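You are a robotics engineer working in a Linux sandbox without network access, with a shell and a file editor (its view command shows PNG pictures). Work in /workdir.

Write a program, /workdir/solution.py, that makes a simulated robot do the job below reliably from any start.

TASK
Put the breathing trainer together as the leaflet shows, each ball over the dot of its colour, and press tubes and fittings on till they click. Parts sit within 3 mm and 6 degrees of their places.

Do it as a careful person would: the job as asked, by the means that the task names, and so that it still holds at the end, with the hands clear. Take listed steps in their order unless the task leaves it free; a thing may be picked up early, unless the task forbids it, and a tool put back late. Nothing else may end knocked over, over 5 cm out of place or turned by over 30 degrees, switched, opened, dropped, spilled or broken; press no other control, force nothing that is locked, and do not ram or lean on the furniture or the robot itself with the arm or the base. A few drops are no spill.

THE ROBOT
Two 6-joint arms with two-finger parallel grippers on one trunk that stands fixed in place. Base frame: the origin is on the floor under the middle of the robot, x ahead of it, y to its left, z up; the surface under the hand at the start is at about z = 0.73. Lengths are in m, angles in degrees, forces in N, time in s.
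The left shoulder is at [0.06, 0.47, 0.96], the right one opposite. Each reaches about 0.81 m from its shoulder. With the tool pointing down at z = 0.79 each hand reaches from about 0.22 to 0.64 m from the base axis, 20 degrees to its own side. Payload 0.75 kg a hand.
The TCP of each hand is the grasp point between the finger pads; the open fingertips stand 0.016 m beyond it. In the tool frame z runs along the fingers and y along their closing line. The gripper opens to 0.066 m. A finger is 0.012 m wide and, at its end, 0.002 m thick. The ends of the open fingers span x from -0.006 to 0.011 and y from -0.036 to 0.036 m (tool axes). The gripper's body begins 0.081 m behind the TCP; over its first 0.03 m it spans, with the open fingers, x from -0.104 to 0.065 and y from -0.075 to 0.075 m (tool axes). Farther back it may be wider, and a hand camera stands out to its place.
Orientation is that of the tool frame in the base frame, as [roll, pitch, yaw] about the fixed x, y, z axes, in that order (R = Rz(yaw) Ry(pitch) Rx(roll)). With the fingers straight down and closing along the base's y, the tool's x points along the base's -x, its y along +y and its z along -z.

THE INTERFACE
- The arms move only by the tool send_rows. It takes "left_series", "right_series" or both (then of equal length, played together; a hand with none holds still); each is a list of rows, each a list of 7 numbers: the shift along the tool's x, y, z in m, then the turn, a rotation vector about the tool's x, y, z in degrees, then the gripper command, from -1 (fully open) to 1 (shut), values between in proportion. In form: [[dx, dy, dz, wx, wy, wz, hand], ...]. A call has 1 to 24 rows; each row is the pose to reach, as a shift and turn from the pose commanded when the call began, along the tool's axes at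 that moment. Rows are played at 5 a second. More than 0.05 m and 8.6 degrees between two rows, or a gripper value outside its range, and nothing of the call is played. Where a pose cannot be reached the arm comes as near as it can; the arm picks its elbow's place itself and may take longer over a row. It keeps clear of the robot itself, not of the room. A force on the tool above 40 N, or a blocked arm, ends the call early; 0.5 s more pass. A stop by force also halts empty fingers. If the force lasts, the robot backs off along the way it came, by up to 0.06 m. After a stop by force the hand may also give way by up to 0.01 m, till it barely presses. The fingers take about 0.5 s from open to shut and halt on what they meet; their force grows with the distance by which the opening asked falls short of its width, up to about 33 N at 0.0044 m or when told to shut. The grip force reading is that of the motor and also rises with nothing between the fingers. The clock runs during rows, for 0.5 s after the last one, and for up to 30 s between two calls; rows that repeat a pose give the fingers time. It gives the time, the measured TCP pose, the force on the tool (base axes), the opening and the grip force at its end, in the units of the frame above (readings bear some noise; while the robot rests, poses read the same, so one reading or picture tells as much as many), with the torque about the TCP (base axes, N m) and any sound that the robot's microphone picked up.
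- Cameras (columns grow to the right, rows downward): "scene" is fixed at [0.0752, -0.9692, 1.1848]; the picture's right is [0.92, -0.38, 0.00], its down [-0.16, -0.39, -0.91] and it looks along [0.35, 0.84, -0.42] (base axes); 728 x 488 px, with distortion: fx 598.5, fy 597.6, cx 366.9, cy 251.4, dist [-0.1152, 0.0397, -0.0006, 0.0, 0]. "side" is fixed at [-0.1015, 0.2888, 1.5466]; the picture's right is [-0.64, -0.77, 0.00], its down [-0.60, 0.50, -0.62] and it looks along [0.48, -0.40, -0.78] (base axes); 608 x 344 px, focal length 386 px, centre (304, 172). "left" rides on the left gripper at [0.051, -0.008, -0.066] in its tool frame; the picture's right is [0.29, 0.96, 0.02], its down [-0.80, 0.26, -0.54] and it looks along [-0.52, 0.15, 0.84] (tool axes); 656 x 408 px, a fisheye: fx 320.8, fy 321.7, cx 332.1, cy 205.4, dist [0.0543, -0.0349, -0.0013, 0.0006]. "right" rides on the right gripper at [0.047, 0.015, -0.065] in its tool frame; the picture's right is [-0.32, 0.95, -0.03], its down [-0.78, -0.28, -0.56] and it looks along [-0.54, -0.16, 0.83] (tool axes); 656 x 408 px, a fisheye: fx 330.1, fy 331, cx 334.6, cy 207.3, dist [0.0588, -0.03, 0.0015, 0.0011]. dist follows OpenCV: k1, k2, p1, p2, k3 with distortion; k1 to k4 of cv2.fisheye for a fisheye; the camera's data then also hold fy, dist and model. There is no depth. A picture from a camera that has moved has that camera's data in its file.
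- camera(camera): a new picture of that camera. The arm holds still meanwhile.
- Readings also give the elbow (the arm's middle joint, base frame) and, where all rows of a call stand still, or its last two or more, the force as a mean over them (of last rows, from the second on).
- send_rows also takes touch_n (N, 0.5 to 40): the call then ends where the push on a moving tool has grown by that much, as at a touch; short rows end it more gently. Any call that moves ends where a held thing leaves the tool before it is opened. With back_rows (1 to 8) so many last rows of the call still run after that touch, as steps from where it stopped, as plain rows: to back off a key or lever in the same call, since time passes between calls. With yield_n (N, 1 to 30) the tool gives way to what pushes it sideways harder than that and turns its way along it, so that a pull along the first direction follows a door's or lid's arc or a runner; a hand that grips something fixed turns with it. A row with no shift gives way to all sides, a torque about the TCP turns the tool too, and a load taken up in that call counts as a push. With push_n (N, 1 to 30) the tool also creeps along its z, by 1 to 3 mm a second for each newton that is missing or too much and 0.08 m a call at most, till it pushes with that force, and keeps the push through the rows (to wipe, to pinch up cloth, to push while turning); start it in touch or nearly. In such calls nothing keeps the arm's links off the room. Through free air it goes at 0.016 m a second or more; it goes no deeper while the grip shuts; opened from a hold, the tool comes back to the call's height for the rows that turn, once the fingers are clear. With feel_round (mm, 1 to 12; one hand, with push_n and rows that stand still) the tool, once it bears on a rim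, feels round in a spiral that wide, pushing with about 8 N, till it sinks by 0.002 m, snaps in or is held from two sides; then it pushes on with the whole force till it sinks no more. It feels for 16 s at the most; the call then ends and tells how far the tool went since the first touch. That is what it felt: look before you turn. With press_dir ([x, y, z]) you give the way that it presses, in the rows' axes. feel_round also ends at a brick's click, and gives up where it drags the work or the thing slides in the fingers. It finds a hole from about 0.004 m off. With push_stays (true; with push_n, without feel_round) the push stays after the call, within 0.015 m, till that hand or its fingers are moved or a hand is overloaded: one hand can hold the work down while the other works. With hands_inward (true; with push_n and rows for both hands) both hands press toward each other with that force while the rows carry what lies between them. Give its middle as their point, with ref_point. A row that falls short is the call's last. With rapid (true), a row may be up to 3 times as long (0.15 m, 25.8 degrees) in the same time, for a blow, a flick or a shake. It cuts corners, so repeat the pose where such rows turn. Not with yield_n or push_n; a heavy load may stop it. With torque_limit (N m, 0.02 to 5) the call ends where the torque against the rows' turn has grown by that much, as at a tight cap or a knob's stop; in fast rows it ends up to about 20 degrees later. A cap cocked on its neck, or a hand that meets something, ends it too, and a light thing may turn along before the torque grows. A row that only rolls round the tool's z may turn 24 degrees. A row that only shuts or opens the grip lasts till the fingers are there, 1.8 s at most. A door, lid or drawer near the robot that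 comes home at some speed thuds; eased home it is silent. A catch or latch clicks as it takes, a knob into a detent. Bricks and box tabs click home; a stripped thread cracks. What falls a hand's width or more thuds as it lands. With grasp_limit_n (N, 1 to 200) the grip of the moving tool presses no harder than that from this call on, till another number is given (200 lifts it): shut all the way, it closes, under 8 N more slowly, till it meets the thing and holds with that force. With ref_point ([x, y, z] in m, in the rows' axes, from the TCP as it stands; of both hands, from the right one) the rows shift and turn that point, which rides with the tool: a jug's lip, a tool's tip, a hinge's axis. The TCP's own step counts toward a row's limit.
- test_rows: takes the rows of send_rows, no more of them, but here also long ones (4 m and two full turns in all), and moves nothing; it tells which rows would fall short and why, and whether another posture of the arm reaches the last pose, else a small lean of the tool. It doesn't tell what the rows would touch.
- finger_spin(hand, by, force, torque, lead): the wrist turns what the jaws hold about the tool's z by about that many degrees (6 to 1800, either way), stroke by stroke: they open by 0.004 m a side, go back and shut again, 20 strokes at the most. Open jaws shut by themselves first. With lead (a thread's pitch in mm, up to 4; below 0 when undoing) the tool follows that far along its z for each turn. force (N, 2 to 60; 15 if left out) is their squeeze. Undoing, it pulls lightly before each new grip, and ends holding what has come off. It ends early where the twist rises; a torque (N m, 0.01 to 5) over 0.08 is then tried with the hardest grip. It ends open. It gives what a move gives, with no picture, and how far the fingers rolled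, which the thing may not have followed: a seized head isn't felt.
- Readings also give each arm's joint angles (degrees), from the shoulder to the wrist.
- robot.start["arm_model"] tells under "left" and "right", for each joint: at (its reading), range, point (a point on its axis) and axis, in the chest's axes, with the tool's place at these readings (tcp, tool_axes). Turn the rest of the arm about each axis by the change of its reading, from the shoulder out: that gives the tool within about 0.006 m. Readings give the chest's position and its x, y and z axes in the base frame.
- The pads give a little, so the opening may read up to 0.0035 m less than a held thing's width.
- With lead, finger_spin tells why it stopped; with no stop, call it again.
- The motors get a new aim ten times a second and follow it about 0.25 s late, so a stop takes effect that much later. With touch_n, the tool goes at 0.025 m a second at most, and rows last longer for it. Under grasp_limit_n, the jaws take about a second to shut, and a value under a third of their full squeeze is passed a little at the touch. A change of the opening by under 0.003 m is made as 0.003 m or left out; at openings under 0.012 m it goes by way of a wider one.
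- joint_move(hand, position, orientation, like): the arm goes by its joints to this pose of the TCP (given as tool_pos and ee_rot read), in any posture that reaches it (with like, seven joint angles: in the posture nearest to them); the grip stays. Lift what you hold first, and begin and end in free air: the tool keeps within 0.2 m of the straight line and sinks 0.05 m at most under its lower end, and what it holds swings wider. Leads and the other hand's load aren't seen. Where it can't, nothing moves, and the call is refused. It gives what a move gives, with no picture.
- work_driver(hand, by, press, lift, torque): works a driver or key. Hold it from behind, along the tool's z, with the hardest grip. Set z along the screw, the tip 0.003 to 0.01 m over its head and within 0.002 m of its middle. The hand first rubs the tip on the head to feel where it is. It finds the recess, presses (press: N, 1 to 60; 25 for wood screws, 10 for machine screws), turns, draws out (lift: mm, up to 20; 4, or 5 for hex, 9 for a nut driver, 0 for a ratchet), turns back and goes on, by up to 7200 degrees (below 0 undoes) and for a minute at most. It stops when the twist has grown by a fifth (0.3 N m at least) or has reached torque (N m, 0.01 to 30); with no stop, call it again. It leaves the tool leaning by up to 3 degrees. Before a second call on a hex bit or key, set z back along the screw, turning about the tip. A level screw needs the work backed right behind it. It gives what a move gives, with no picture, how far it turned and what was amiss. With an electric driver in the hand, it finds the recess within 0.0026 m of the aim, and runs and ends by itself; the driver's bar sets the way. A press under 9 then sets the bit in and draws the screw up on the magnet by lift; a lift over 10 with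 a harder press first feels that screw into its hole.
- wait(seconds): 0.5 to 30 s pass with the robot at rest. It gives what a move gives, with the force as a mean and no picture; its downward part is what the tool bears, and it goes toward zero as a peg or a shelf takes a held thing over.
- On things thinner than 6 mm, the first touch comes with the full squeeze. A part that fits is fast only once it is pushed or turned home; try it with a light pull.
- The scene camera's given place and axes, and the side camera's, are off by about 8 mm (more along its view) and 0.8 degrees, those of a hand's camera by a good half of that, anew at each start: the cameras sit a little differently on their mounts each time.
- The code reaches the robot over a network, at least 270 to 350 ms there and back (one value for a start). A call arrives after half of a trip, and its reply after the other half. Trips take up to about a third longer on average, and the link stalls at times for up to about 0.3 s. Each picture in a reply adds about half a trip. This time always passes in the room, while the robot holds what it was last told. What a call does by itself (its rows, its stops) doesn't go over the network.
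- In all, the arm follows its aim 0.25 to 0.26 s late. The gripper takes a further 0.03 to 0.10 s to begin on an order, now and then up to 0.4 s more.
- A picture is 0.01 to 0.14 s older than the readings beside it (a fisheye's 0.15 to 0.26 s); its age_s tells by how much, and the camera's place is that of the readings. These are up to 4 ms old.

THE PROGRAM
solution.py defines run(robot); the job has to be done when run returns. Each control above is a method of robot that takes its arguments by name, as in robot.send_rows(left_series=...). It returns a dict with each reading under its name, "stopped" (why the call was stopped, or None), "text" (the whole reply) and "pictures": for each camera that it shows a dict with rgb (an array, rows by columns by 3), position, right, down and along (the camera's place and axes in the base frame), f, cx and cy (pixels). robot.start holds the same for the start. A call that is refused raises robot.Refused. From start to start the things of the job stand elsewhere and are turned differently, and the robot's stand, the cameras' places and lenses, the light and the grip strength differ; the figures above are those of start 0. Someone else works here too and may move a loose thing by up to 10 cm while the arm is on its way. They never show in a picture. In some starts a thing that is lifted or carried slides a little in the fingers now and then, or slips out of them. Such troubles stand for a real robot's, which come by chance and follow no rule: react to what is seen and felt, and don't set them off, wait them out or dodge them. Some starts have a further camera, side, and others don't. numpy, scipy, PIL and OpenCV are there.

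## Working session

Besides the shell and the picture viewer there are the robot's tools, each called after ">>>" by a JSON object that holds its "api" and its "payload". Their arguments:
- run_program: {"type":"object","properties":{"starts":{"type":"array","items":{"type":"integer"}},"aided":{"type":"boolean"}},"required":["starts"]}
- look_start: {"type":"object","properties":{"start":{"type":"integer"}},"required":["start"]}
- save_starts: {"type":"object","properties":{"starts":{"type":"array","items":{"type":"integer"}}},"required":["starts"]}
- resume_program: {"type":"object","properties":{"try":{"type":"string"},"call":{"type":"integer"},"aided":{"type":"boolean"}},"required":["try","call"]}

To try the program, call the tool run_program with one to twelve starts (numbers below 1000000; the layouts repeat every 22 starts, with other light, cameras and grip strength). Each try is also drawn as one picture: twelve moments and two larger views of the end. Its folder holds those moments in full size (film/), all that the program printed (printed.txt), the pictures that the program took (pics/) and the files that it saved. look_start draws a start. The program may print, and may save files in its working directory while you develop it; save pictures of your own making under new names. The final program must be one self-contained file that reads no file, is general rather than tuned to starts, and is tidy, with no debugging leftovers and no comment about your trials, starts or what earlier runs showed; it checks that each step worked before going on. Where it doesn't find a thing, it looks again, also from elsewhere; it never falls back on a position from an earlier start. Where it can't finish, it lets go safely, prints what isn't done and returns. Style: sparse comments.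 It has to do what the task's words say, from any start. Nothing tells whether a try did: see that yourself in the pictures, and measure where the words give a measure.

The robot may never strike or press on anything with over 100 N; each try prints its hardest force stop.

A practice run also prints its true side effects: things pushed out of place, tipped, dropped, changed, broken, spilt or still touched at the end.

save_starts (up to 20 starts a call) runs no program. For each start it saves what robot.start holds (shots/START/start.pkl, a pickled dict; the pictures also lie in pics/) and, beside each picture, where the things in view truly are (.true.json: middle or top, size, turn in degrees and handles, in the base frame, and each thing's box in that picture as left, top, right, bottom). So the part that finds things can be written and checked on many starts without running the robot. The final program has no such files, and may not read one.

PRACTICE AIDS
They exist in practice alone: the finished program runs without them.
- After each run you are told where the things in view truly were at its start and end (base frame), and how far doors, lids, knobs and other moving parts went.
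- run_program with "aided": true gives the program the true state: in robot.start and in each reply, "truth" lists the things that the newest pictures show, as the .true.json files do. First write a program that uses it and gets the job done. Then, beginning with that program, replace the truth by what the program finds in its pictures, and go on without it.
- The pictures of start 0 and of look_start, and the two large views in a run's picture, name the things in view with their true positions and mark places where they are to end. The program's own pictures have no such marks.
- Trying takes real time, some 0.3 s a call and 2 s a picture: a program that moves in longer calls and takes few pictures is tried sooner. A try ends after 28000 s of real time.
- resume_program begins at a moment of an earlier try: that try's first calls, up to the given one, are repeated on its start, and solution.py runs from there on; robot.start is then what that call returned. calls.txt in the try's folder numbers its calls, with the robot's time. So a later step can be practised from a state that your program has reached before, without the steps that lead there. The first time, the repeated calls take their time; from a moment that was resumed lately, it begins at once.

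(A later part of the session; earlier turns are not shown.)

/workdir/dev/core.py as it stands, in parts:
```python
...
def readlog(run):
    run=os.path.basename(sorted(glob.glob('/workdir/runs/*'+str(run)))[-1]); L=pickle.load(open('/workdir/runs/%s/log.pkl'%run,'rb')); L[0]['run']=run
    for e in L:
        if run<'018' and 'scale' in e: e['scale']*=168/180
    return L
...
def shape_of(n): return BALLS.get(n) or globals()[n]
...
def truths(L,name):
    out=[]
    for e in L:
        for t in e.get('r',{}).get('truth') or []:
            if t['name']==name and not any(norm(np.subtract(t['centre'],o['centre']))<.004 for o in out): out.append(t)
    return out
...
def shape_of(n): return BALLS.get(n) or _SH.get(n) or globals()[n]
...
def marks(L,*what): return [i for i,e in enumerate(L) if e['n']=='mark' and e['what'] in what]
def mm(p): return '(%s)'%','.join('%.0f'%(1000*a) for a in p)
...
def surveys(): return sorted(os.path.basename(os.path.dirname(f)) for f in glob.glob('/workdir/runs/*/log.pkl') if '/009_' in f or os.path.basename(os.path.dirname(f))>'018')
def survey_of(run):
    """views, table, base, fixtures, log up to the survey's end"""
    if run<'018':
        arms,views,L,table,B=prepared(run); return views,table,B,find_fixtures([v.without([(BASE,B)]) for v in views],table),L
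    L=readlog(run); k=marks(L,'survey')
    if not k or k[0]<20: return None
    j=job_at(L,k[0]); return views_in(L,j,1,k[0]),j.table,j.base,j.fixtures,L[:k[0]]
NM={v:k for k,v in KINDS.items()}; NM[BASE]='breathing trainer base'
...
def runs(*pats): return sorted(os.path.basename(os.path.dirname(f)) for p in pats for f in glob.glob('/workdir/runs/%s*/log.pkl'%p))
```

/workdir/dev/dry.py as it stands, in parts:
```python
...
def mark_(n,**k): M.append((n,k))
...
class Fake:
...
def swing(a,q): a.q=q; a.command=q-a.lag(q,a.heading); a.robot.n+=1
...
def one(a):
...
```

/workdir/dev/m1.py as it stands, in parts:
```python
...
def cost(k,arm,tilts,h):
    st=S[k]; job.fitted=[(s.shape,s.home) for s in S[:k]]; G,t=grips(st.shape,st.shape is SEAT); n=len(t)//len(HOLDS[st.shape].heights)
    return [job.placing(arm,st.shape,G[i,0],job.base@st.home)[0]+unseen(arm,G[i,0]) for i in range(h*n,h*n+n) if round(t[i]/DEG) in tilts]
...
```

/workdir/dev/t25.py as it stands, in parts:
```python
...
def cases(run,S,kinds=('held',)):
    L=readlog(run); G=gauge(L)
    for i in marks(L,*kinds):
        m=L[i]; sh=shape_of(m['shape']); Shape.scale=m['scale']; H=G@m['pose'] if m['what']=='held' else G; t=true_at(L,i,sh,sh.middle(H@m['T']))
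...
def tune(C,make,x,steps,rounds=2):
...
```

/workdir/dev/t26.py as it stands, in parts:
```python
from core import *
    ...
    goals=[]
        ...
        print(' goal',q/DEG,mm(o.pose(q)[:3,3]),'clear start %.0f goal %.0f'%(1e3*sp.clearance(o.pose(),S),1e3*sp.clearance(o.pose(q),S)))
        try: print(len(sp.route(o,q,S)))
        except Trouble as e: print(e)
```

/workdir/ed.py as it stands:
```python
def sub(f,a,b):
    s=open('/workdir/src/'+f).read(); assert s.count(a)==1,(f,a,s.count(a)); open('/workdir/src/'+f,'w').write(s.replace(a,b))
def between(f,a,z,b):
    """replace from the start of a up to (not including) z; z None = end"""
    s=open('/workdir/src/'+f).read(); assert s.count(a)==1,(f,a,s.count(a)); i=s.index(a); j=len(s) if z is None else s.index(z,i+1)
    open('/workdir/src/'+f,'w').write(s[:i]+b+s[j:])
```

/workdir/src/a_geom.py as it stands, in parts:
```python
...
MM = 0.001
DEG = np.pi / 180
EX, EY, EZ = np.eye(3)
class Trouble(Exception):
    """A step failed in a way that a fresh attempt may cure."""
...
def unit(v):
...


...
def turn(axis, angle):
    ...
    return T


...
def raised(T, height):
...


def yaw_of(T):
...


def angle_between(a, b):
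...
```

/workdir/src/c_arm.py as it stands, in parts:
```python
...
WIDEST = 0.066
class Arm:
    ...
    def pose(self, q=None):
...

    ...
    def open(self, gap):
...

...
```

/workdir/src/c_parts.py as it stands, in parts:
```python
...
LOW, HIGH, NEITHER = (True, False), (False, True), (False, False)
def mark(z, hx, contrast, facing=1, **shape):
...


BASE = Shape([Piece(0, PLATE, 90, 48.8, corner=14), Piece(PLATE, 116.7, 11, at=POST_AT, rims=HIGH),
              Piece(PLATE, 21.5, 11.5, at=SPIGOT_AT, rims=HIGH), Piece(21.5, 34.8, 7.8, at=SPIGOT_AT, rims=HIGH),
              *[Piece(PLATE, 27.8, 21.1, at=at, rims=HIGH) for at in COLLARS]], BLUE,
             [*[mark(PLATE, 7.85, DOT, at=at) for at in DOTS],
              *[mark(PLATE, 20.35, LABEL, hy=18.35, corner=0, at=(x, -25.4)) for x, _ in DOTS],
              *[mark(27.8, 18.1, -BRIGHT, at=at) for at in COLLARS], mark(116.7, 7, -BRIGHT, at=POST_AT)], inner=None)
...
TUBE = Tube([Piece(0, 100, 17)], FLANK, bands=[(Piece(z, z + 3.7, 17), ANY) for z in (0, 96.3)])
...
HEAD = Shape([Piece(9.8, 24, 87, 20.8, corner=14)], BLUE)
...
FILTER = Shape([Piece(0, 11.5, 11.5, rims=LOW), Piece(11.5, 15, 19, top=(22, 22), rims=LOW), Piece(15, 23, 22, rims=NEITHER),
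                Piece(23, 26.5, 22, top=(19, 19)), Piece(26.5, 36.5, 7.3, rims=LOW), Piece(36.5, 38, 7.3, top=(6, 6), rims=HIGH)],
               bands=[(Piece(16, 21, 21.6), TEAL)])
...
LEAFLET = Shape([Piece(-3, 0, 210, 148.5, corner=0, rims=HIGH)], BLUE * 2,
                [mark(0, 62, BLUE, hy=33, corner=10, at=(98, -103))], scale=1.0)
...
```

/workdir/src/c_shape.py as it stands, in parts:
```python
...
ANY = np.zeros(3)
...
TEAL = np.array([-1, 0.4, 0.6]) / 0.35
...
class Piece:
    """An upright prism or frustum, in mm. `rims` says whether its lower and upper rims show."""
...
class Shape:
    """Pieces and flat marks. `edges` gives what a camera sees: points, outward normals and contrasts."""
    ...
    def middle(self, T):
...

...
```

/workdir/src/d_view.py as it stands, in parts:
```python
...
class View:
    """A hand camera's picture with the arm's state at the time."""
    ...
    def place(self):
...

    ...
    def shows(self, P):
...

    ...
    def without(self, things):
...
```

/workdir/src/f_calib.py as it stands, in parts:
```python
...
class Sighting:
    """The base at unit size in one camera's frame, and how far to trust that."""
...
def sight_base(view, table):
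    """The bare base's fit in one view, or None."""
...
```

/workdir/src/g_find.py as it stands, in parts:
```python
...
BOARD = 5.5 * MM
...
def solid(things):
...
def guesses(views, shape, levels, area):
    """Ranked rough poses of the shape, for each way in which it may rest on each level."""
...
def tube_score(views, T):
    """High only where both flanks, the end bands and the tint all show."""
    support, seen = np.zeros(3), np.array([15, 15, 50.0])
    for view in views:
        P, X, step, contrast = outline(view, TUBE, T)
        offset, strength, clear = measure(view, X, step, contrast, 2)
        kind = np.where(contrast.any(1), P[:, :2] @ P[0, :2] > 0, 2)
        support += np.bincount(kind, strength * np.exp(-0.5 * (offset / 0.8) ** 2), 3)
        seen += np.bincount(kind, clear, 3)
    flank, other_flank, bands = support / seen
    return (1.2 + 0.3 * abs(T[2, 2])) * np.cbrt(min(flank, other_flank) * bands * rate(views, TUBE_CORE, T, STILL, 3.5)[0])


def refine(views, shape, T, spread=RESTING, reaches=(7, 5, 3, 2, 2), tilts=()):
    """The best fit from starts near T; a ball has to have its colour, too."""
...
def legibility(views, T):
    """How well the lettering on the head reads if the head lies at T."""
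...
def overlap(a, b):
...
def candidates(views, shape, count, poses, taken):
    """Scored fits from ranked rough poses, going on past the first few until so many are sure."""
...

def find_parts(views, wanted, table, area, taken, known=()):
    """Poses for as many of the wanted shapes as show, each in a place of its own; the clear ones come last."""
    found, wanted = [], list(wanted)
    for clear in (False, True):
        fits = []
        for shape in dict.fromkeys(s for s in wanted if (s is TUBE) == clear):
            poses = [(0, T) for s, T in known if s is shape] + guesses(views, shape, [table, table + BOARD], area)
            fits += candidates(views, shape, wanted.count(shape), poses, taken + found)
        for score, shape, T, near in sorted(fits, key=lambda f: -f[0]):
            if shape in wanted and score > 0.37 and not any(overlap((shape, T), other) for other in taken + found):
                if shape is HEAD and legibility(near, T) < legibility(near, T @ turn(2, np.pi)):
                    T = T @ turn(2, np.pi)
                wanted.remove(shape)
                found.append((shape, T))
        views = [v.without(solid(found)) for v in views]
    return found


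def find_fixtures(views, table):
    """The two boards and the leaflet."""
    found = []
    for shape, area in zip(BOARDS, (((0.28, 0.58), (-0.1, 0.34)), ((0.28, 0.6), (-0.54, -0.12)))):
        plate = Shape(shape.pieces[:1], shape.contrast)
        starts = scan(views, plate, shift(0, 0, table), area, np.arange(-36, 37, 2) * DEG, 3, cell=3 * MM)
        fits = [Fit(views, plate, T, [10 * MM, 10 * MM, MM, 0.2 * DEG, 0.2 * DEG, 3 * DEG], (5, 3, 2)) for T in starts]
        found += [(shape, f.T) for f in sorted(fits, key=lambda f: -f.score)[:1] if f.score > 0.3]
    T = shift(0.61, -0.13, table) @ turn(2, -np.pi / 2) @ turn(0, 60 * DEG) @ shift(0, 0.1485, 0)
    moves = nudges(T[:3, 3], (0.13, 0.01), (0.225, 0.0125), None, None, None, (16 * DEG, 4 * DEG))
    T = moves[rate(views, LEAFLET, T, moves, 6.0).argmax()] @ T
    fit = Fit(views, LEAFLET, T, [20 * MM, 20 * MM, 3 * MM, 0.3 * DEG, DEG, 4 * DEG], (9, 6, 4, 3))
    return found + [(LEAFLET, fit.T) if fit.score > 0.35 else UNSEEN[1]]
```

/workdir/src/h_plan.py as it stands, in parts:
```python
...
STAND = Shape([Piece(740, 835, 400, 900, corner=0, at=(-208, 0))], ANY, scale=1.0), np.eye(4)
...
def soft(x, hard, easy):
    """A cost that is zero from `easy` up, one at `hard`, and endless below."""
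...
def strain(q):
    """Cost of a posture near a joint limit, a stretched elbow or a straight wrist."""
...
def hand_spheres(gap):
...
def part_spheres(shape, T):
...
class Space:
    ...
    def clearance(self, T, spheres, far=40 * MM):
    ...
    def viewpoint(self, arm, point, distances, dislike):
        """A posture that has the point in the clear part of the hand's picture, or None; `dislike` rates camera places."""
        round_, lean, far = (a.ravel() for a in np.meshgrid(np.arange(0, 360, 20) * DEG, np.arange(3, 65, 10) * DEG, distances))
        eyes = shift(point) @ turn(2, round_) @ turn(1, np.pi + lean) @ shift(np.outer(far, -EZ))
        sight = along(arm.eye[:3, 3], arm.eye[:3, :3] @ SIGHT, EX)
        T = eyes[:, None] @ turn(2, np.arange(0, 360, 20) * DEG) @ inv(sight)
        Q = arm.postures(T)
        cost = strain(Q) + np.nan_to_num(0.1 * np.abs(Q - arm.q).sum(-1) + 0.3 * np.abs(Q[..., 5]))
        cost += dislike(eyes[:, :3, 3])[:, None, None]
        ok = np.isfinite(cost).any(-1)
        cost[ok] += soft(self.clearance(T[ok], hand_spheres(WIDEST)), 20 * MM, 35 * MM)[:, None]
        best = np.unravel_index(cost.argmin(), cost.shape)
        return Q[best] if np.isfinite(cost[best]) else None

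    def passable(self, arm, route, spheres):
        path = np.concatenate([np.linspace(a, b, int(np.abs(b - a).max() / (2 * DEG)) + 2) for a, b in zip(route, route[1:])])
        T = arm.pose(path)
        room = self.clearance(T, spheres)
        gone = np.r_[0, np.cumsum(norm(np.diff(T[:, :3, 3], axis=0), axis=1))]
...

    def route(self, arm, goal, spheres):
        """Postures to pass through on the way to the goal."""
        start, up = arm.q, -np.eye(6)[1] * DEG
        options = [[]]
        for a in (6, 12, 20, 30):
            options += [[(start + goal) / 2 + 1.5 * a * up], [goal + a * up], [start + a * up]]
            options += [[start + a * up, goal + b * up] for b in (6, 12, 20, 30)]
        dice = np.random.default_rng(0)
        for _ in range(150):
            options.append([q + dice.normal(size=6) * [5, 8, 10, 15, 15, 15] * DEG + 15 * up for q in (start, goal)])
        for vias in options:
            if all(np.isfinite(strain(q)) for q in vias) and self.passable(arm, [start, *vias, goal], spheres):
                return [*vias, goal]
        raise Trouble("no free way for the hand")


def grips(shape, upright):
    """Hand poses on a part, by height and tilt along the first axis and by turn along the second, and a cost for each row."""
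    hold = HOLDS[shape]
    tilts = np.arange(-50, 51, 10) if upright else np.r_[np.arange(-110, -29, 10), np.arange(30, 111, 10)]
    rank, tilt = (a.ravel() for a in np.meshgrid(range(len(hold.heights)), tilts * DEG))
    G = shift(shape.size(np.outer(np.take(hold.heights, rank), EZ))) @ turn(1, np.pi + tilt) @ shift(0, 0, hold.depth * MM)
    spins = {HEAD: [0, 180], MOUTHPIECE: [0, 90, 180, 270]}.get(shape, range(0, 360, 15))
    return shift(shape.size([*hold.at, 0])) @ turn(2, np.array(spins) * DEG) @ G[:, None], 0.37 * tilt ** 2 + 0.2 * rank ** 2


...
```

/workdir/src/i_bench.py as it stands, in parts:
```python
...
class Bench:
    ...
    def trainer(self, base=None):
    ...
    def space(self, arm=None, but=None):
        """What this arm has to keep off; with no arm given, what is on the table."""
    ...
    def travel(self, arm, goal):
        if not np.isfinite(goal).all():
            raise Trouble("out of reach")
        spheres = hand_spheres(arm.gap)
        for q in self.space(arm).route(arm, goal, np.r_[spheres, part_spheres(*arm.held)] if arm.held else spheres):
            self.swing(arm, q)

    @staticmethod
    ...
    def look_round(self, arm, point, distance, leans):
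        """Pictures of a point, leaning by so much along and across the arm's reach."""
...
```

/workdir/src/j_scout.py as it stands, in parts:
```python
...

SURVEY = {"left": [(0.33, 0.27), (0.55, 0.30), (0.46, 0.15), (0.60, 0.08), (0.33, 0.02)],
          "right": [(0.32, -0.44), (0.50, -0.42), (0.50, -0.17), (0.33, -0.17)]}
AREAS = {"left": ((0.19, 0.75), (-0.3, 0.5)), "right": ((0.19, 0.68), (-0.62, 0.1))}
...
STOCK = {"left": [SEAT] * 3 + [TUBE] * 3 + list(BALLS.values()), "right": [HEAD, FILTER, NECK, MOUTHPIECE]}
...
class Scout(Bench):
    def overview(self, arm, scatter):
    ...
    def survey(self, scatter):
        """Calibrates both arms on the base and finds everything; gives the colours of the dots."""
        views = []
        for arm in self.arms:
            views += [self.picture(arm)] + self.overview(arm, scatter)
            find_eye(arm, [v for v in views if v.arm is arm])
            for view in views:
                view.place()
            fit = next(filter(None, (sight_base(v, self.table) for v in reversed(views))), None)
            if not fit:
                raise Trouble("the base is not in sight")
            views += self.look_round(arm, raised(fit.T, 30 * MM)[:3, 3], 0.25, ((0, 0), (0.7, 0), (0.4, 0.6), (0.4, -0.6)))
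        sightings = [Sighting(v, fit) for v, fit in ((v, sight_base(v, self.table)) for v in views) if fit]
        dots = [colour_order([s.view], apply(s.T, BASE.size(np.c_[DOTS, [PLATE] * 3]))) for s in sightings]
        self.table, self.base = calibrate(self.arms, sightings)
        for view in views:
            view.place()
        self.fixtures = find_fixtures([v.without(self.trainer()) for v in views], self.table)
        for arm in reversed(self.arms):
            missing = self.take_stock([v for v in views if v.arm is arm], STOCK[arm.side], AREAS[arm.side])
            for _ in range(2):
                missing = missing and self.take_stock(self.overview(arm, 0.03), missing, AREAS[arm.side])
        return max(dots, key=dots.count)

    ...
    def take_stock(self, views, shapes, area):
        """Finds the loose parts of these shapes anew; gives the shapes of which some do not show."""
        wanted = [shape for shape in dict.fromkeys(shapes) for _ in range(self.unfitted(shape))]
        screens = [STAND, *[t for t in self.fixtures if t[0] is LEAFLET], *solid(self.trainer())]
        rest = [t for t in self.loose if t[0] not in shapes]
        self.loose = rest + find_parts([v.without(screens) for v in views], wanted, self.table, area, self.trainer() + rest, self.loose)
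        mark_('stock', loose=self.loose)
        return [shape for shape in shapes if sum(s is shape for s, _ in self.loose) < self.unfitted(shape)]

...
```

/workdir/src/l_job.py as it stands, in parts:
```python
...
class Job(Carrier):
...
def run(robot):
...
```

View /workdir/tmp/a.png

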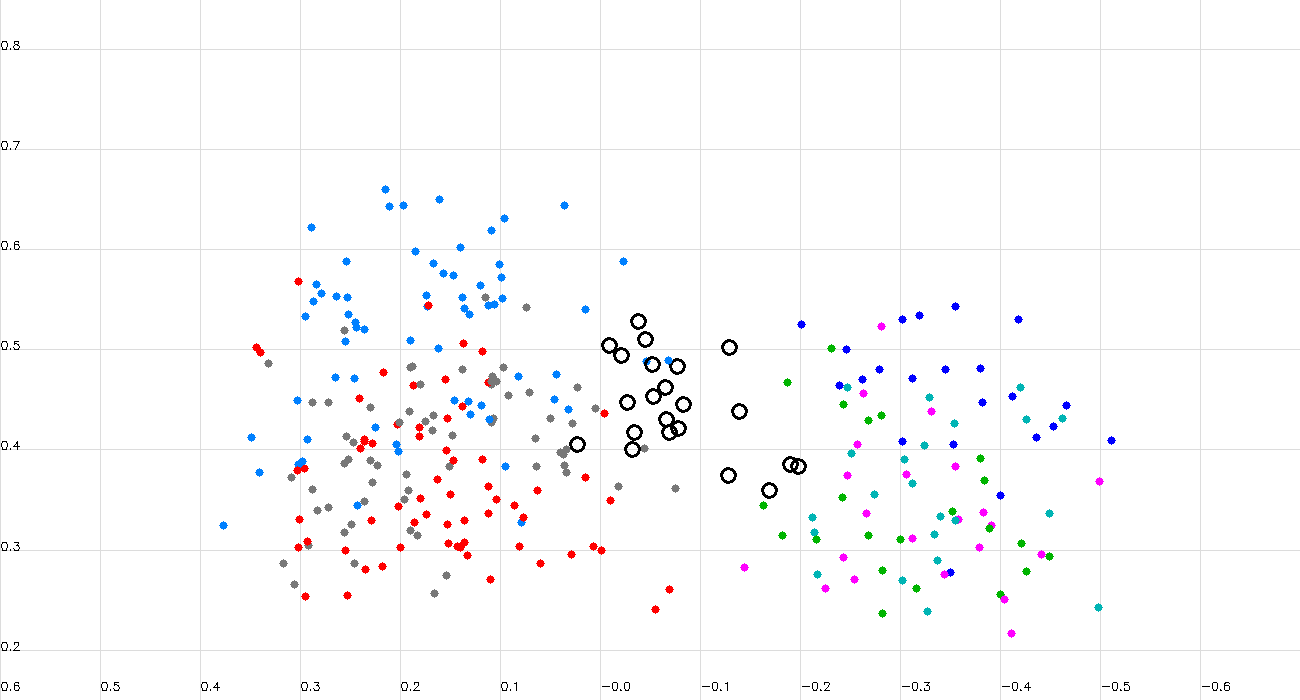

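```bash
cd /workdir/dev; python rep.py 019_start236 marks,truth 225 300 | cut -c1-170 | grep -v "^[0-9]* base" | tail -42
```

```text
226 held l SEAT 0.56 0.56 [ 0.  -0.1 -0.1] [ 0.2 -0.1  0.1] 
228 joint l SEAT [ 0.   0.2 -0.1] [-0.3 -0.  -0.1] 29/42
229   TRUTH send_rows seat(387,65,778) t1 y127
231 peck 0 SEAT [ 0.5  0.3 10.9] lean 20
232   TRUTH send_rows seat(386,66,771) t1 y128
233   TRUTH send_rows seat(386,66,765) t1 y127
234 sunk 0 SEAT [ 0.   0.  -0.7] lean 20
235 let 0 SEAT [-0.3  0.4 -0.7] lean 20
241 home l SEAT 0.63 62.0 [ 0.1 -0.7  1. ] [ 0.1 -0.1 -0. ] 
242 attempt tube for the red ball 0 None 
243 choose 1.4
249 sight l TUBE 0.49 148.0 [ 8.4 -5.8 -1.2] [-0.7 -1.3  0.1] TUBE(390,299,755) t92 y151
254 sight l TUBE 0.39 171.0 [-3.8  2.5  1.1] [ 0.6  1.  -0.1] TUBE(386,302,756) t91 y150
257 down [-1.1  1.  -0.2] lean 51
259 shut 31.2
260   TRUTH send_rows tube(387,301,799) t90 y-121
263 held l TUBE 0.46 0.33 [-1.7 -2.2  8.6] [5.5 1.9 0.3] 
264   TRUTH joint_move tube(416,287,931) t70 y-177
265 REFUSED it found no way there; nothing moved
266 REFUSED it found no way there; nothing moved
267   TRUTH joint_move tube(475,245,889) t90 y78
268   TRUTH joint_move tube(482,169,856) t118 y54
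269   TRUTH joint_move tube(356,-12,876) t175 y55
272 held l TUBE 0.24 0.24 [ 0.4 -0.1 -0.8] [0.2 0.5 0.2] 
274 joint l TUBE [0.2 0.  0.6] [-0.2  0.   0. ] 35/134
275   TRUTH send_rows tube(354,-12,847) t175 y54
278 held l TUBE 0.32 0.22 [-13.3   1.4  -0.6] [ 1.  -3.3 -4.6] 
284 joint l TUBE [-0.3 -0.1  0.5] [ 0.1 -0.4  0.1] 50/137 28/138
285   TRUTH send_rows tube(352,-21,848) t177 y50
287   TRUTH send_rows tube(352,-19,844) t177 y50
288 peck 0 TUBE [-0.6  0.7 22.4] lean 41
289   TRUTH send_rows tube(353,-21,839) t177 y50
290   TRUTH send_rows tube(353,-20,831) t177 y50
291   TRUTH send_rows tube(352,-20,825) t177 y50
293 sunk 0 TUBE [ 0.3 -0.7  2.5] lean 41
295 force 9 [-2.2  0.6  9.9] [ 0.4 -0.4 -0.2] 0
297 force 16 [-1.7  1.8 14.5] [ 0.4 -0.1 -0.4] 0
299 force 22 [-2.7  1.5 18.4] [ 0.8 -0.1 -0.4] 0
```

```bash
cd /workdir; cat > e1.py <<'E'
from ed import *
sub('h_plan.py','''        cost[ok] += soft(self.clearance(T[ok], hand_spheres(WIDEST)), 20 * MM, 35 * MM)[:, None]
        best = np.unravel_index(cost.argmin(), cost.shape)
        return Q[best] if np.isfinite(cost[best]) else None
''','''        cost[ok] += soft(self.clearance(T[ok], hand_spheres(WIDEST)), 20 * MM, 35 * MM)[:, None]
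        for _ in range(4):
            best = np.unravel_index(cost.argmin(), cost.shape)
            if np.isfinite(cost[best]) and self.route(arm, Q[best]):
                return Q[best]
            cost[np.abs(Q - Q[best])[..., :3].max(-1) < 20 * DEG] = np.inf
        return None
''')
between('h_plan.py','    def route(self','\n\ndef grips','''    def route(self, arm, goal):
        """Postures to pass through on the way to the goal, or None."""
        spheres = np.r_[hand_spheres(arm.gap), part_spheres(*arm.held)] if arm.held else hand_spheres(arm.gap)
        start, up = arm.q, -np.eye(6)[1] * DEG
        options = [[]]
        for a in (6, 12, 20, 30):
            options += [[(start + goal) / 2 + 1.5 * a * up], [goal + a * up], [start + a * up]]
            options += [[start + a * up, goal + b * up] for b in (6, 12, 20, 30)]
        options += [[q + u * (arm.rest - q) for q in (start, goal)] for u in (0.25, 0.5, 0.9)]
        dice = np.random.default_rng(0)
        for _ in range(150):
            options.append([q + dice.normal(size=6) * [5, 8, 10, 15, 15, 15] * DEG + 15 * up for q in (start, goal)])
        for vias in options:
            if all(np.isfinite(strain(q)) for q in vias) and self.passable(arm, [start, *vias, goal], spheres):
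                return [*vias, goal]
        return None
''')
sub('i_bench.py','''        spheres = hand_spheres(arm.gap)
        for q in self.space(arm).route(arm, goal, np.r_[spheres, part_spheres(*arm.held)] if arm.held else spheres):
            self.swing(arm, q)
''','''        route = self.space(arm).route(arm, goal)
        if not route:
            raise Trouble("no free way for the hand")
        for q in route:
            self.swing(arm, q)
''')
E
python e1.py; cd dev; sed -i 's/try: print(len(sp.route(o,q,S)))/try: print([(v\/DEG).round() for v in sp.route(o,q)])/' t26.py; time python t26.py
cat > t28.py <<'E'
exec(open("dry.py").read().split("def one(")[0])
j=Job(Fake(int(sys.argv[1]))); P0=j.robot.start['pictures']
Job.picture=lambda s,a:View(P0[a.side],a)
S=eval(open('/workdir/dev/spots.txt').read()); SURVEY.update(S)
for a in j.arms:
    t0=time.time(); V=j.overview(a,0); print(a.side,len(V),'of',len(SURVEY[a.side]),j.robot.n,'%.1f s'%(time.time()-t0))
    for v in V: print('  ',mm(v.T[:3,3]),(v.q/DEG).round(),'yaw %d'%(yaw_of(a.pose(v.q))/DEG))
    ys=np.arange(.48,-.25,-.03) if a.side=='left' else np.arange(.12,-.61,-.03); print('     '+''.join('%3d'%round(100*y) for y in ys))
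    for x in np.arange(.72,.19,-.04):
        P=np.c_[x+0*ys,ys,.745+0*ys]; n=sum(np.all([v.shows(P+d) for d in .02*np.r_[np.eye(3),-np.eye(3)]],0)*(unit(v.T[:3,3]-P)[:,2]>.78) for v in V)
        print('%.2f '%x+''.join('%3s'%(k or '.') for k in n))
E
echo '{}' > spots.txt; python t28.py 0
```

```text
019_start229 right other q [-21.76  50.41  67.56 -68.64  86.54 -41.84] parked False base BASE(402,-31,792) t0 y35 hand (390,-17,872) other (460,92,894)
last other picture 557
 goal [-23.31  48.73  87.18 -83.17  79.08  10.85] (424,83,853) clear start 40 goal 27
[array([-23.,  49.,  87., -83.,  79.,  11.])]
 goal [ -27.81   37.02  115.46 -109.08   66.79   29.63] (386,87,853) clear start 40 goal 40
[array([ -28.,   37.,  115., -109.,   67.,   30.])]
019_start235 right other q [-24.03  46.37  81.95 -74.96  82.56 -52.78] parked False base BASE(371,-39,781) t0 y30 hand (360,-22,861) other (416,83,884)
last other picture 602
 goal [-21.94  46.11  96.68 -83.66  82.91  -3.05] (386,108,858) clear start 40 goal 37
[array([-22.,  46.,  97., -84.,  83.,  -3.])]
 goal [-21.94  46.11  96.68 -83.66  82.91  -3.05] (386,108,858) clear start 40 goal 37
[array([-22.,  46.,  97., -84.,  83.,  -3.])]
019_start237 right other q [-21.73  40.6  100.37 -92.65  71.94 -21.21] parked False base BASE(397,-6,792) t0 y29 hand (389,12,875) other (413,99,856)
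last other picture 714
 goal [ -23.22   36.44  109.09 -100.82   66.5   -32.69] (404,101,855) clear start 24 goal 33
[array([ -23.,   36.,  109., -101.,   66.,  -33.])]
 goal [-78.25   3.4  138.74 -66.26 -33.06 -33.22] (241,83,909) clear start 24 goal 40
[array([-23.,  29., 114., -85.,  88., -28.]), array([-74., -12., 149., -81., -45., -14.]), array([-78.,   3., 139., -66., -33., -33.])]
left 5 of 5 6 0.2 s
   (312,270,1070) [-37.  10.  91.  -2.  94.   3.] yaw 140
   (474,300,1061) [-18.  29.  61.  -6.  92. -18.] yaw 179
   (388,176,1061) [-37.  28.  64.  -6.  91. -17.] yaw 159
   (528,106,1061) [ -31.   34.   59.  -13.   65. -106.] yaw -104
   (313,26,1070) [-51.  32.  57. -16.  89. -71.] yaw -160
      48 45 42 39 36 33 30 27 24 21 18 15 12  9  6  3  0 -3 -6 -9-12-15-18-21-24
0.72   .  .  .  .  1  1  1  2  2  1  .  .  .  1  1  1  1  .  .  .  .  .  .  .  .
0.68   .  .  .  1  1  1  2  2  2  2  1  1  1  1  1  1  1  .  .  .  .  .  .  .  .
0.64   .  .  .  1  1  2  2  2  2  2  2  2  1  1  1  1  1  .  .  .  .  .  .  .  .
0.60   .  .  .  1  1  2  2  2  2  3  2  2  3  3  2  1  1  .  .  .  .  .  .  .  .
0.56   1  1  1  1  2  3  3  2  3  4  3  3  3  4  3  3  3  1  .  .  .  .  .  .  .
0.52   1  1  2  2  2  3  3  3  4  4  4  4  5  4  4  3  2  1  .  .  .  .  .  .  .
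0.48   1  2  2  3  2  2  2  3  3  4  4  3  4  4  3  2  2  1  .  .  .  .  .  .  .
0.44   2  2  3  3  3  2  2  2  2  2  3  3  4  4  4  3  3  3  1  .  1  1  1  .  .
0.40   2  2  3  2  2  2  2  2  2  2  2  4  4  4  4  3  3  3  3  1  1  1  1  1  .
0.36   2  1  2  2  2  2  2  2  1  1  2  3  4  3  3  3  3  3  3  1  1  1  1  1  .
0.32   1  1  1  1  1  1  1  1  1  1  2  1  2  2  2  2  2  2  1  1  1  1  .  .  .
0.28   .  1  1  1  1  1  1  2  2  2  2  3  2  2  2  1  1  1  1  1  .  .  .  .  .
0.24   .  .  .  .  .  .  1  2  2  2  2  2  2  2  2  2  1  1  .  .  .  .  .  .  .
0.20   .  .  .  .  .  .  .  .  1  2  2  2  2  2  2  1  .  .  .  .  .  .  .  .  .
right 4 of 4 11 0.1 s
   (302,-440,1070) [  1.  -5. 110.   5.  90.   1.] yaw -179
   (424,-420,1061) [ 3. 13. 86.  5. 86.  3.] yaw -179
   (428,-196,1061) [29. 28. 64. 11. 89. 28.] yaw -179
   (312,-170,1070) [40. 15. 84. 14. 90. 39.] yaw -179
      12  9  6  3  0 -3 -6 -9-12-15-18-21-24-27-30-33-36-39-42-45-48-51-54-57-60
0.72   .  .  .  .  .  .  .  .  .  .  .  .  .  .  .  .  .  .  .  .  .  .  .  .  .
0.68   .  .  .  .  .  .  .  .  .  .  1  1  .  .  .  .  .  .  .  .  .  .  .  .  .
0.64   .  .  .  .  .  .  .  1  1  1  1  1  1  1  1  2  1  1  1  1  1  1  1  .  .
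0.60   .  .  .  .  .  .  .  1  1  1  1  1  1  1  1  .  1  1  1  1  1  1  1  .  .
0.56   .  .  .  .  .  .  .  .  2  2  2  2  2  1  .  .  1  1  2  2  1  1  .  .  .
0.52   .  .  .  1  1  1  .  2  2  2  2  3  3  3  1  1  2  2  3  2  2  2  2  1  .
0.48   .  .  .  1  1  1  1  2  2  2  3  3  3  3  3  3  3  3  3  2  2  2  2  2  2
0.44   .  .  .  .  .  1  1  2  2  2  2  2  2  2  3  2  3  3  3  2  2  2  2  2  1
0.40   .  .  .  .  .  .  .  .  1  1  2  2  2  2  1  1  1  2  3  2  2  2  2  1  1
0.36   .  .  1  1  1  .  .  1  1  1  1  2  2  2  1  1  1  2  2  1  1  2  2  1  1
0.32   .  1  1  1  1  1  1  1  1  1  1  2  2  2  2  3  3  2  2  1  1  1  1  2  2
0.28   .  .  .  .  1  1  1  1  1  1  1  2  2  2  2  2  2  2  2  1  1  1  1  1  1
0.24   .  .  .  .  .  .  .  .  .  1  1  1  1  1  1  1  1  2  2  1  1  1  1  1  1
0.20   .  .  .  .  .  .  .  .  .  .  .  .  1  1  1  1  1  1  .  .  1  1  1  1  1
real	0m12.110s
user	0m13.157s
sys	0m0.228s
```

```bash
cd /workdir/dev; echo '{"left": [(0.28, 0.30), (0.40, 0.32), (0.56, 0.30), (0.60, 0.14), (0.42, 0.15), (0.28, 0.14), (0.27, -0.02), (0.40, -0.02), (0.54, -0.03)],
"right": [(0.26, -0.45), (0.38, -0.47), (0.51, -0.44), (0.52, -0.28), (0.39, -0.31), (0.25, -0.31), (0.27, -0.16), (0.39, -0.15), (0.51, -0.12)]}' > spots.txt; python t28.py 0
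```

```text
left 9 of 9 10 0.3 s
   (262,300,1070) [-38.  -0. 105.  -2.  90.   2.] yaw 140
   (382,320,1070) [-18.  14.  86.  -9.  92. -18.] yaw 179
   (488,326,1061) [-13.  31.  59. -10.  93. -13.] yaw 179
   (528,166,1061) [-24.  34.  57. -17.  74. -80.] yaw -123
   (402,150,1070) [-33.  28.  64. -15.  92. -54.] yaw -160
   (262,140,1070) [-50.  18.  80. -10.  93. -30.] yaw 160
   (253,-14,1070) [-59.  32.  58. -16.  87. -78.] yaw -160
   (341,29,1061) [-48.  31.  61. -16.  78. -65.] yaw -162
   (481,19,1061) [ -41.   37.   54.  -14.   63. -117.] yaw -104
      48 45 42 39 36 33 30 27 24 21 18 15 12  9  6  3  0 -3 -6 -9-12-15-18-21-24
0.72   .  .  1  1  1  2  2  2  2  1  1  1  1  1  1  1  .  1  1  .  .  .  .  .  .
0.68   .  .  .  1  2  2  2  2  2  2  1  2  1  1  1  1  1  1  1  1  1  .  .  .  .
0.64   .  .  .  2  2  3  3  2  3  4  3  3  3  2  2  2  1  1  1  1  1  .  .  .  .
0.60   1  1  1  3  3  3  4  4  5  5  3  4  4  2  2  2  1  1  1  1  1  .  .  .  .
0.56   1  2  2  2  2  3  3  3  5  4  4  5  5  4  3  2  2  3  2  1  1  .  .  .  .
0.52   1  1  2  2  2  2  3  4  4  4  4  6  6  4  3  2  3  3  3  1  1  .  .  .  .
0.48   1  1  1  2  2  2  2  5  6  5  5  4  5  7  5  5  5  4  4  3  2  1  1  .  .
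0.44   2  2  3  2  2  1  2  3  5  4  6  6  6  6  4  4  5  5  4  2  2  2  1  .  .
0.40   3  3  2  2  2  3  3  4  4  4  6  6  6  6  4  5  5  3  3  2  2  2  2  2  .
0.36   2  2  2  3  4  4  5  6  5  6  6  6  7  7  4  4  3  3  3  3  2  3  1  1  1
0.32   2  2  2  4  4  4  5  6  6  5  5  5  4  4  4  3  3  3  3  2  2  2  1  1  1
0.28   2  2  2  3  4  3  3  4  4  5  4  3  2  2  4  4  3  3  2  2  2  1  1  1  .
0.24   2  2  1  2  2  3  3  3  5  5  4  3  3  3  4  4  3  3  2  2  1  1  .  .  .
0.20   .  .  .  1  2  2  3  3  4  4  4  4  4  4  3  2  2  2  2  2  .  .  .  .  .
right 9 of 9 20 0.3 s
   (242,-450,1070) [ -1. -16. 121.   4.  90.  -1.] yaw 179
   (362,-470,1070) [-4.  6. 97.  4. 93. -3.] yaw 179
   (434,-440,1061) [ 1. 15. 83.  5. 87.  0.] yaw -179
   (448,-306,1061) [20. 25. 68.  5. 93. -0.] yaw -159
   (372,-310,1070) [19. 12. 89. 10. 93. 19.] yaw -179
   (232,-310,1070) [ 38.  -6. 111.   2.  91.  -1.] yaw -140
   (252,-160,1070) [49. 13. 87. 11. 92. 29.] yaw -160
   (318,-176,1061) [46. 19. 78.  1. 90.  7.] yaw -140
   (438,-146,1061) [32. 30. 62. 15. 84. 49.] yaw 162
      12  9  6  3  0 -3 -6 -9-12-15-18-21-24-27-30-33-36-39-42-45-48-51-54-57-60
0.72   .  .  .  .  .  .  .  .  .  .  .  .  .  .  .  .  .  .  .  .  .  .  .  .  .
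0.68   .  .  .  .  .  .  .  1  1  1  1  2  1  1  1  1  1  1  1  1  1  .  .  .  .
0.64   .  .  .  .  .  .  .  1  1  2  2  2  2  2  1  1  2  1  1  1  1  1  1  1  .
0.60   .  .  .  1  .  .  .  1  1  1  2  3  3  3  3  3  2  3  3  2  3  2  2  2  .
0.56   .  .  1  1  1  .  1  1  2  2  2  2  3  3  2  2  2  4  4  4  4  3  2  1  1
0.52   .  .  1  1  1  2  2  2  2  2  2  3  3  3  4  3  3  4  4  4  3  3  3  2  1
0.48   .  .  .  .  2  2  4  4  4  4  4  5  5  5  5  5  5  4  5  4  4  4  4  2  2
0.44   .  .  .  .  2  2  5  5  4  4  5  5  7  5  5  5  6  6  4  4  4  4  4  3  2
0.40   .  .  .  .  .  1  4  3  5  5  5  5  6  5  5  5  3  5  3  2  4  5  4  3  3
0.36   .  .  .  .  .  .  2  4  4  5  5  6  6  5  5  5  6  5  4  4  4  4  4  4  2
0.32   .  .  .  .  .  .  1  2  3  3  4  6  5  4  4  5  5  5  4  4  4  4  4  1  1
0.28   .  .  1  1  1  1  1  2  2  1  2  3  4  4  3  3  4  4  3  3  4  4  4  2  1
0.24   .  1  2  2  2  2  1  1  1  1  1  2  3  3  3  3  3  3  4  3  3  3  2  3  2
0.20   .  1  1  2  1  1  1  1  1  1  1  1  2  2  2  3  3  3  2  2  3  1  1  1  1
```

```bash
cd /workdir; cat > e1.py <<'E'
from ed import *
between('j_scout.py','SURVEY = {','AREAS =','''SURVEY = {"left": [(0.28, 0.30), (0.40, 0.32), (0.56, 0.30), (0.60, 0.14), (0.42, 0.15), (0.28, 0.14), (0.27, -0.02),
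                   (0.40, -0.02), (0.54, -0.03)],
          "right": [(0.26, -0.45), (0.38, -0.47), (0.51, -0.44), (0.52, -0.28), (0.39, -0.31), (0.25, -0.31), (0.27, -0.16),
                    (0.39, -0.15), (0.51, -0.12)]}
''')
between('j_scout.py','''            for view in views:
                view.place()
            fit = next''','        sightings = [','''        for view in views:
            view.place()
        sightings = base_sightings(views, self.table)
        if not sightings:
            raise Trouble("the base is not in sight")
        for arm in reversed(self.arms):
            point = raised(sightings[-1].T, 30 * MM)[:3, 3]
            close = list(self.look_round(arm, point, 0.25, ((0, 0), (0.7, 0), (0.4, 0.6), (0.4, -0.6))))
            views += close
            sightings += base_sightings(close, self.table)
''')
sub('j_scout.py','''        sightings = [Sighting(v, fit) for v, fit in ((v, sight_base(v, self.table)) for v in views) if fit]
''','')
s=open('/workdir/src/f_calib.py').read()
s+='''

def base_sightings(views, table):
    return [Sighting(view, fit) for view, fit in ((view, sight_base(view, table)) for view in views) if fit]
'''
open('/workdir/src/f_calib.py','w').write(s)
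between('g_find.py','def find_parts','def find_fixtures','''def find_parts(views, wanted, table, area, taken, known):
    """Poses for as many of the wanted shapes as show, each in a place of its own; the clear ones come last.

    Known parts of other shapes are kept unless a wanted one fits better in their place.
    """
    found, wanted, others = [], list(wanted), [thing for thing in known if thing[0] not in wanted]
    for clear in (False, True):
        fits = [fit for shape, T in others if (shape is TUBE) == clear for fit in candidates(views, shape, 1, [(0, T)], [])]
        for shape in dict.fromkeys(s for s in wanted if (s is TUBE) == clear):
            poses = [(0, T) for s, T in known if s is shape] + guesses(views, shape, [table, table + BOARD], area)
            fits += candidates(views, shape, wanted.count(shape), poses, taken + found)
        for score, shape, T, near in sorted(fits, key=lambda f: -f[0]):
            if score < 0.37 or any(overlap((shape, T), other) for other in taken + found):
                continue
            if shape in wanted:
                if shape is HEAD and legibility(near, T) < legibility(near, T @ turn(2, np.pi)):
                    T = T @ turn(2, np.pi)
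                wanted.remove(shape)
                found.append((shape, T))
            elif any(s is shape for s, _ in others):
                taken = taken + [(shape, T)]
        views = [v.without(solid(found)) for v in views]
    return found + [thing for thing in others if not any(overlap(thing, other) for other in found)]


''')
between('j_scout.py','''        rest = [t for t in self.loose''',"        mark_('stock'",'''        self.loose = find_parts([v.without(screens) for v in views], wanted, self.table, area, self.trainer(), self.loose)
''')
E
python e1.py; cd dev; sed -i "s/F+=find_parts(\(.*\),\[(BASE,B)\]+F)/F=find_parts(\1,[(BASE,B)],F)/" t12.py; grep find_parts t12.py; cat tv.py; cat zc.py
```

```text
    for side in ('right','left'): F=find_parts([v for v in vs if v.arm.side==side],STOCK[side],table,AREAS[side],[(BASE,B)],F)
# python tv.py RUN:NAME ...  crops of the survey views round a part's true place
from core import *
ims=[]
for a in sys.argv[1:]:
    r,nm=a.split(':'); views,table,B,X,L=survey_of(readlog(r)[0]['run']); sh=shape_of(nm); tr=truths(L,NM[sh]); print([t['centre'] for t in tr]); row=[]
    for v in views:
        p=np.array(tr[0]['centre']); uv=v.pixels(p)
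        if v.shows(p[None])[0]:
            w=v.without([t for t in X if t[0] is LEAFLET]+[STAND,(BASE,B)]); im=cv2.getRectSubPix(draw(w,[],2,mask=True),(180,180),tuple(map(float,uv*2)))
            row.append(cv2.putText(im,'%s%d'%(v.arm.side[0],v.i),(2,14),0,.5,(0,0,255),2))
    ims+=(row+[row[0]*0]*8)[:8]
sheet(ims,8)
# python zc.py ZOOM CROP p|0|d RUN:MARK ... crops round a held/sight mark
from core import *
k=float(sys.argv[1]); crop=int(sys.argv[2]); ims=[]; logs={}
for a in sys.argv[3:]:
    if len(a)==1: mode=a; continue
    r,i=a.split(':'); L=logs[r]=logs.get(r) or readlog(r); i=int(i); m=L[i]; v=view_at(L,i); sh=shape_of(m['shape'])
    if m['what']=='held': v=v.riding()
    T=m['T0' if mode!='d' else 'T']; uv=v.pixels(apply(T,sh.size(sh.corners))); c=(uv.min(0)+uv.max(0))/2
    ims.append(cv2.getRectSubPix(draw(v,[] if mode=='p' else [(sh,T)],k),(crop,crop),tuple(map(float,((c+.5)*k).round()))))
sheet(ims,min(len(ims),1500//crop))
```

```bash
cd /workdir; cat > e1.py <<'E'
from ed import *
sub('g_find.py','''        fits = [fit for shape, T in others if (shape is TUBE) == clear for fit in candidates(views, shape, 1, [(0, T)], [])]
''','''        fits, kept = [fit for shape, T in others for fit in candidates(views, shape, 1, [(0, T)], [])], []
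''')
sub('g_find.py','''for other in taken + found):
                continue''','''for other in taken + found + kept):
                continue''')
sub('g_find.py','''                taken = taken + [(shape, T)]''','''                kept.append((shape, T))''')
E
python e1.py; cd dev; cat > t29.py <<'E'
from core import *
S=shape_of(sys.argv[1]); out=[]
for r in runs(sys.argv[2]):
    L=readlog(r)
    print(r[-3:],' '.join('%s%d:%.2f'%(L[i]['what'][0],i,L[i]['score']) for i in marks(L,'sight','held') if L[i]['shape']==sys.argv[1]))
E
python t29.py FILTER 01[89]
```

```text
220 
221 
222 s748:0.53 s753:0.52 h762:0.47 h766:0.45 h772:0.42
223 
224 
225 s707:0.54 s712:0.52 h721:0.42 h725:0.41 h731:0.40
226 s895:0.46 s900:0.52 h909:0.40 h913:0.40 h919:0.38
227 s1253:0.53 s1258:0.53 h1267:0.46 h1271:0.41 h1277:0.40
228 s645:0.49 s650:0.45 h659:0.43 h663:0.47 h669:0.44
229 
230 s642:0.49 s647:0.49 h656:0.43 h660:0.40 h666:0.38
231 
232 
233 s623:0.48 s628:0.49 h637:0.47 h642:0.44 h648:0.45
234 s675:0.26 s710:0.44 s715:0.42 h725:0.42 h729:0.40 h735:0.41
235 
236 
237 
```

```bash
cd /workdir/dev; python zc.py 3.5 480 p 226:900 228:650 233:637 d 226:900 228:650 233:637
```

```text
(no output)
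```

View /workdir/tmp/a.png

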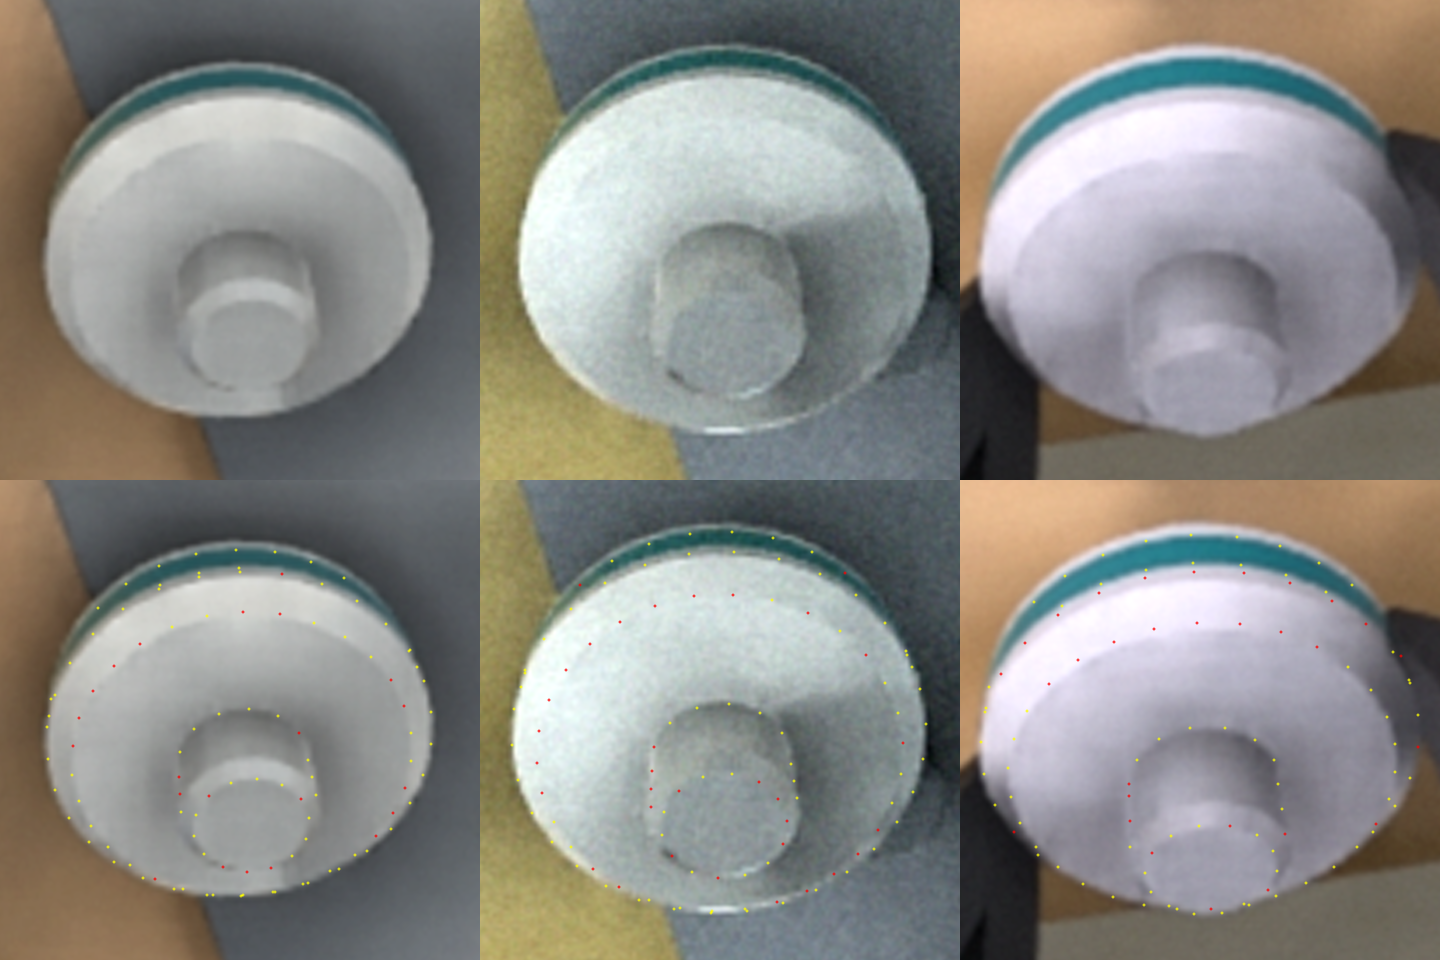

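```bash
cd /workdir/dev; cat > t30.py <<'E'
from core import *
from multiprocessing import Pool
cv2.setNumThreads(1)
sh=shape_of(sys.argv[1])
def one(run):
    s=survey_of(run)
    if not s: return run
    views,table,B,X,L=s; side='right' if sh in STOCK['right'] else 'left'
    vs=[v.without([t for t in X if t[0] is LEAFLET]+[STAND,(BASE,B)]) for v in views if v.arm.side==side]; tr=truths(L,NM[sh]); out=run[-3:]
    if not tr: return out
    for var in sys.argv[2:]:
        exec(var)
        C=list(candidates(vs,sh,9,guesses(vs,sh,[table,table+BOARD],AREAS[side])[:40],[(BASE,B)]))
        d=np.array([min(norm(sh.middle(c[2])-t['centre']) for t in tr) for c in C]); sc=np.array([c[0] for c in C])
        k=np.argmax(sc*(d<.012)); t=min(tr,key=lambda t:norm(sh.middle(C[k][2])-t['centre']))
        out+=' | %d/%d t%d/%d'%(100*sc[k]*(d[k]<.012),100*sc[d>.025].max(),angle_between(C[k][2][:3,2],EZ)/DEG,t['tilt'])
    return out
for r in Pool(2).map(one,surveys()[::2]): print(r)
E
time OMP_NUM_THREADS=1 python t30.py FILTER "sh.inner=ANY;sh.contrast=ANY" "sh.inner=None" "sh.contrast=np.array([.2,.3,1])/.3"
```

```text
110 | 50/30 t2/0 | 62/37 t0/0 | 62/34 t0/0
112 | 51/30 t1/0 | 62/38 t1/0 | 62/32 t1/0
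114 | 47/42 t3/0 | 62/41 t2/0 | 62/29 t2/0
116 | 49/48 t1/0 | 63/48 t0/0 | 63/36 t0/0
118 | 49/39 t1/0 | 64/46 t0/0 | 63/31 t0/0
120 | 47/41 t0/0 | 63/47 t1/0 | 63/28 t1/0
221 | 45/40 t0/0 | 67/44 t1/0 | 66/28 t0/0
223 | 50/31 t3/0 | 62/43 t0/0 | 62/32 t0/0
225 | 52/42 t0/0 | 64/48 t1/0 | 64/33 t1/0
227 | 52/32 t1/0 | 66/44 t0/0 | 66/39 t0/0
229 | 43/39 t0/0 | 62/51 t8/0 | 60/34 t7/0
019_start231
233 | 44/29 t11/15 | 52/38 t14/15 | 52/33 t14/15
235 | 42/36 t1/0 | 50/50 t2/0 | 50/32 t2/0
237 | 47/34 t1/0 | 66/44 t0/0 | 66/31 t0/0
real	3m52.645s
user	7m30.964s
sys	0m0.874s
```

```bash
cd /workdir/dev; cat > t31.py <<'E'
from t25 import *
C=[c for r in runs('018','019') for c in cases(r,FILTER,('held','sight'))]; print(len(C))
def make(z0,z1,z2,rt,b0,b1,rb,rs,zs,rs2,zt):
    s=Shape([Piece(0, 11.5, 11.5, rims=LOW), Piece(11.5, z0, 19, top=(22, 22), rims=LOW), Piece(z0, z1, 22, rims=LOW),
                Piece(z1, z2, 22, top=(rt, rt)), Piece(z2, zs, rs, rims=NEITHER), Piece(zs, zt, rs, top=(rs2, rs2), rims=HIGH)], np.array([.4,.4,.7])/.35,
               [mark(zt,rs2,ANY)],[(Piece(b0, b1, rb), TEAL),(Piece(z2,zs,rs),ANY)],inner=None); return s
tune(C,make,[14.5,23,26.5,19,16,21,22,7.3,36.5,6,38],[.4,.4,.4,.4,.4,.4,0,.3,.4,.3,0])
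E
time OMP_NUM_THREADS=1 python t31.py
```

```text
40
[14.5 23.  26.5 19.  16.  21.  22.   7.3 36.5  6.  38. ] 0.47
[13.7 23.4 26.1 19.  16.  21.4 22.   7.3 36.1  6.  38. ] 0.501
[13.9 23.4 26.1 19.  16.4 21.4 22.   7.3 36.1  6.  38. ] 0.511
real	0m14.089s
user	0m13.756s
sys	0m0.256s
```

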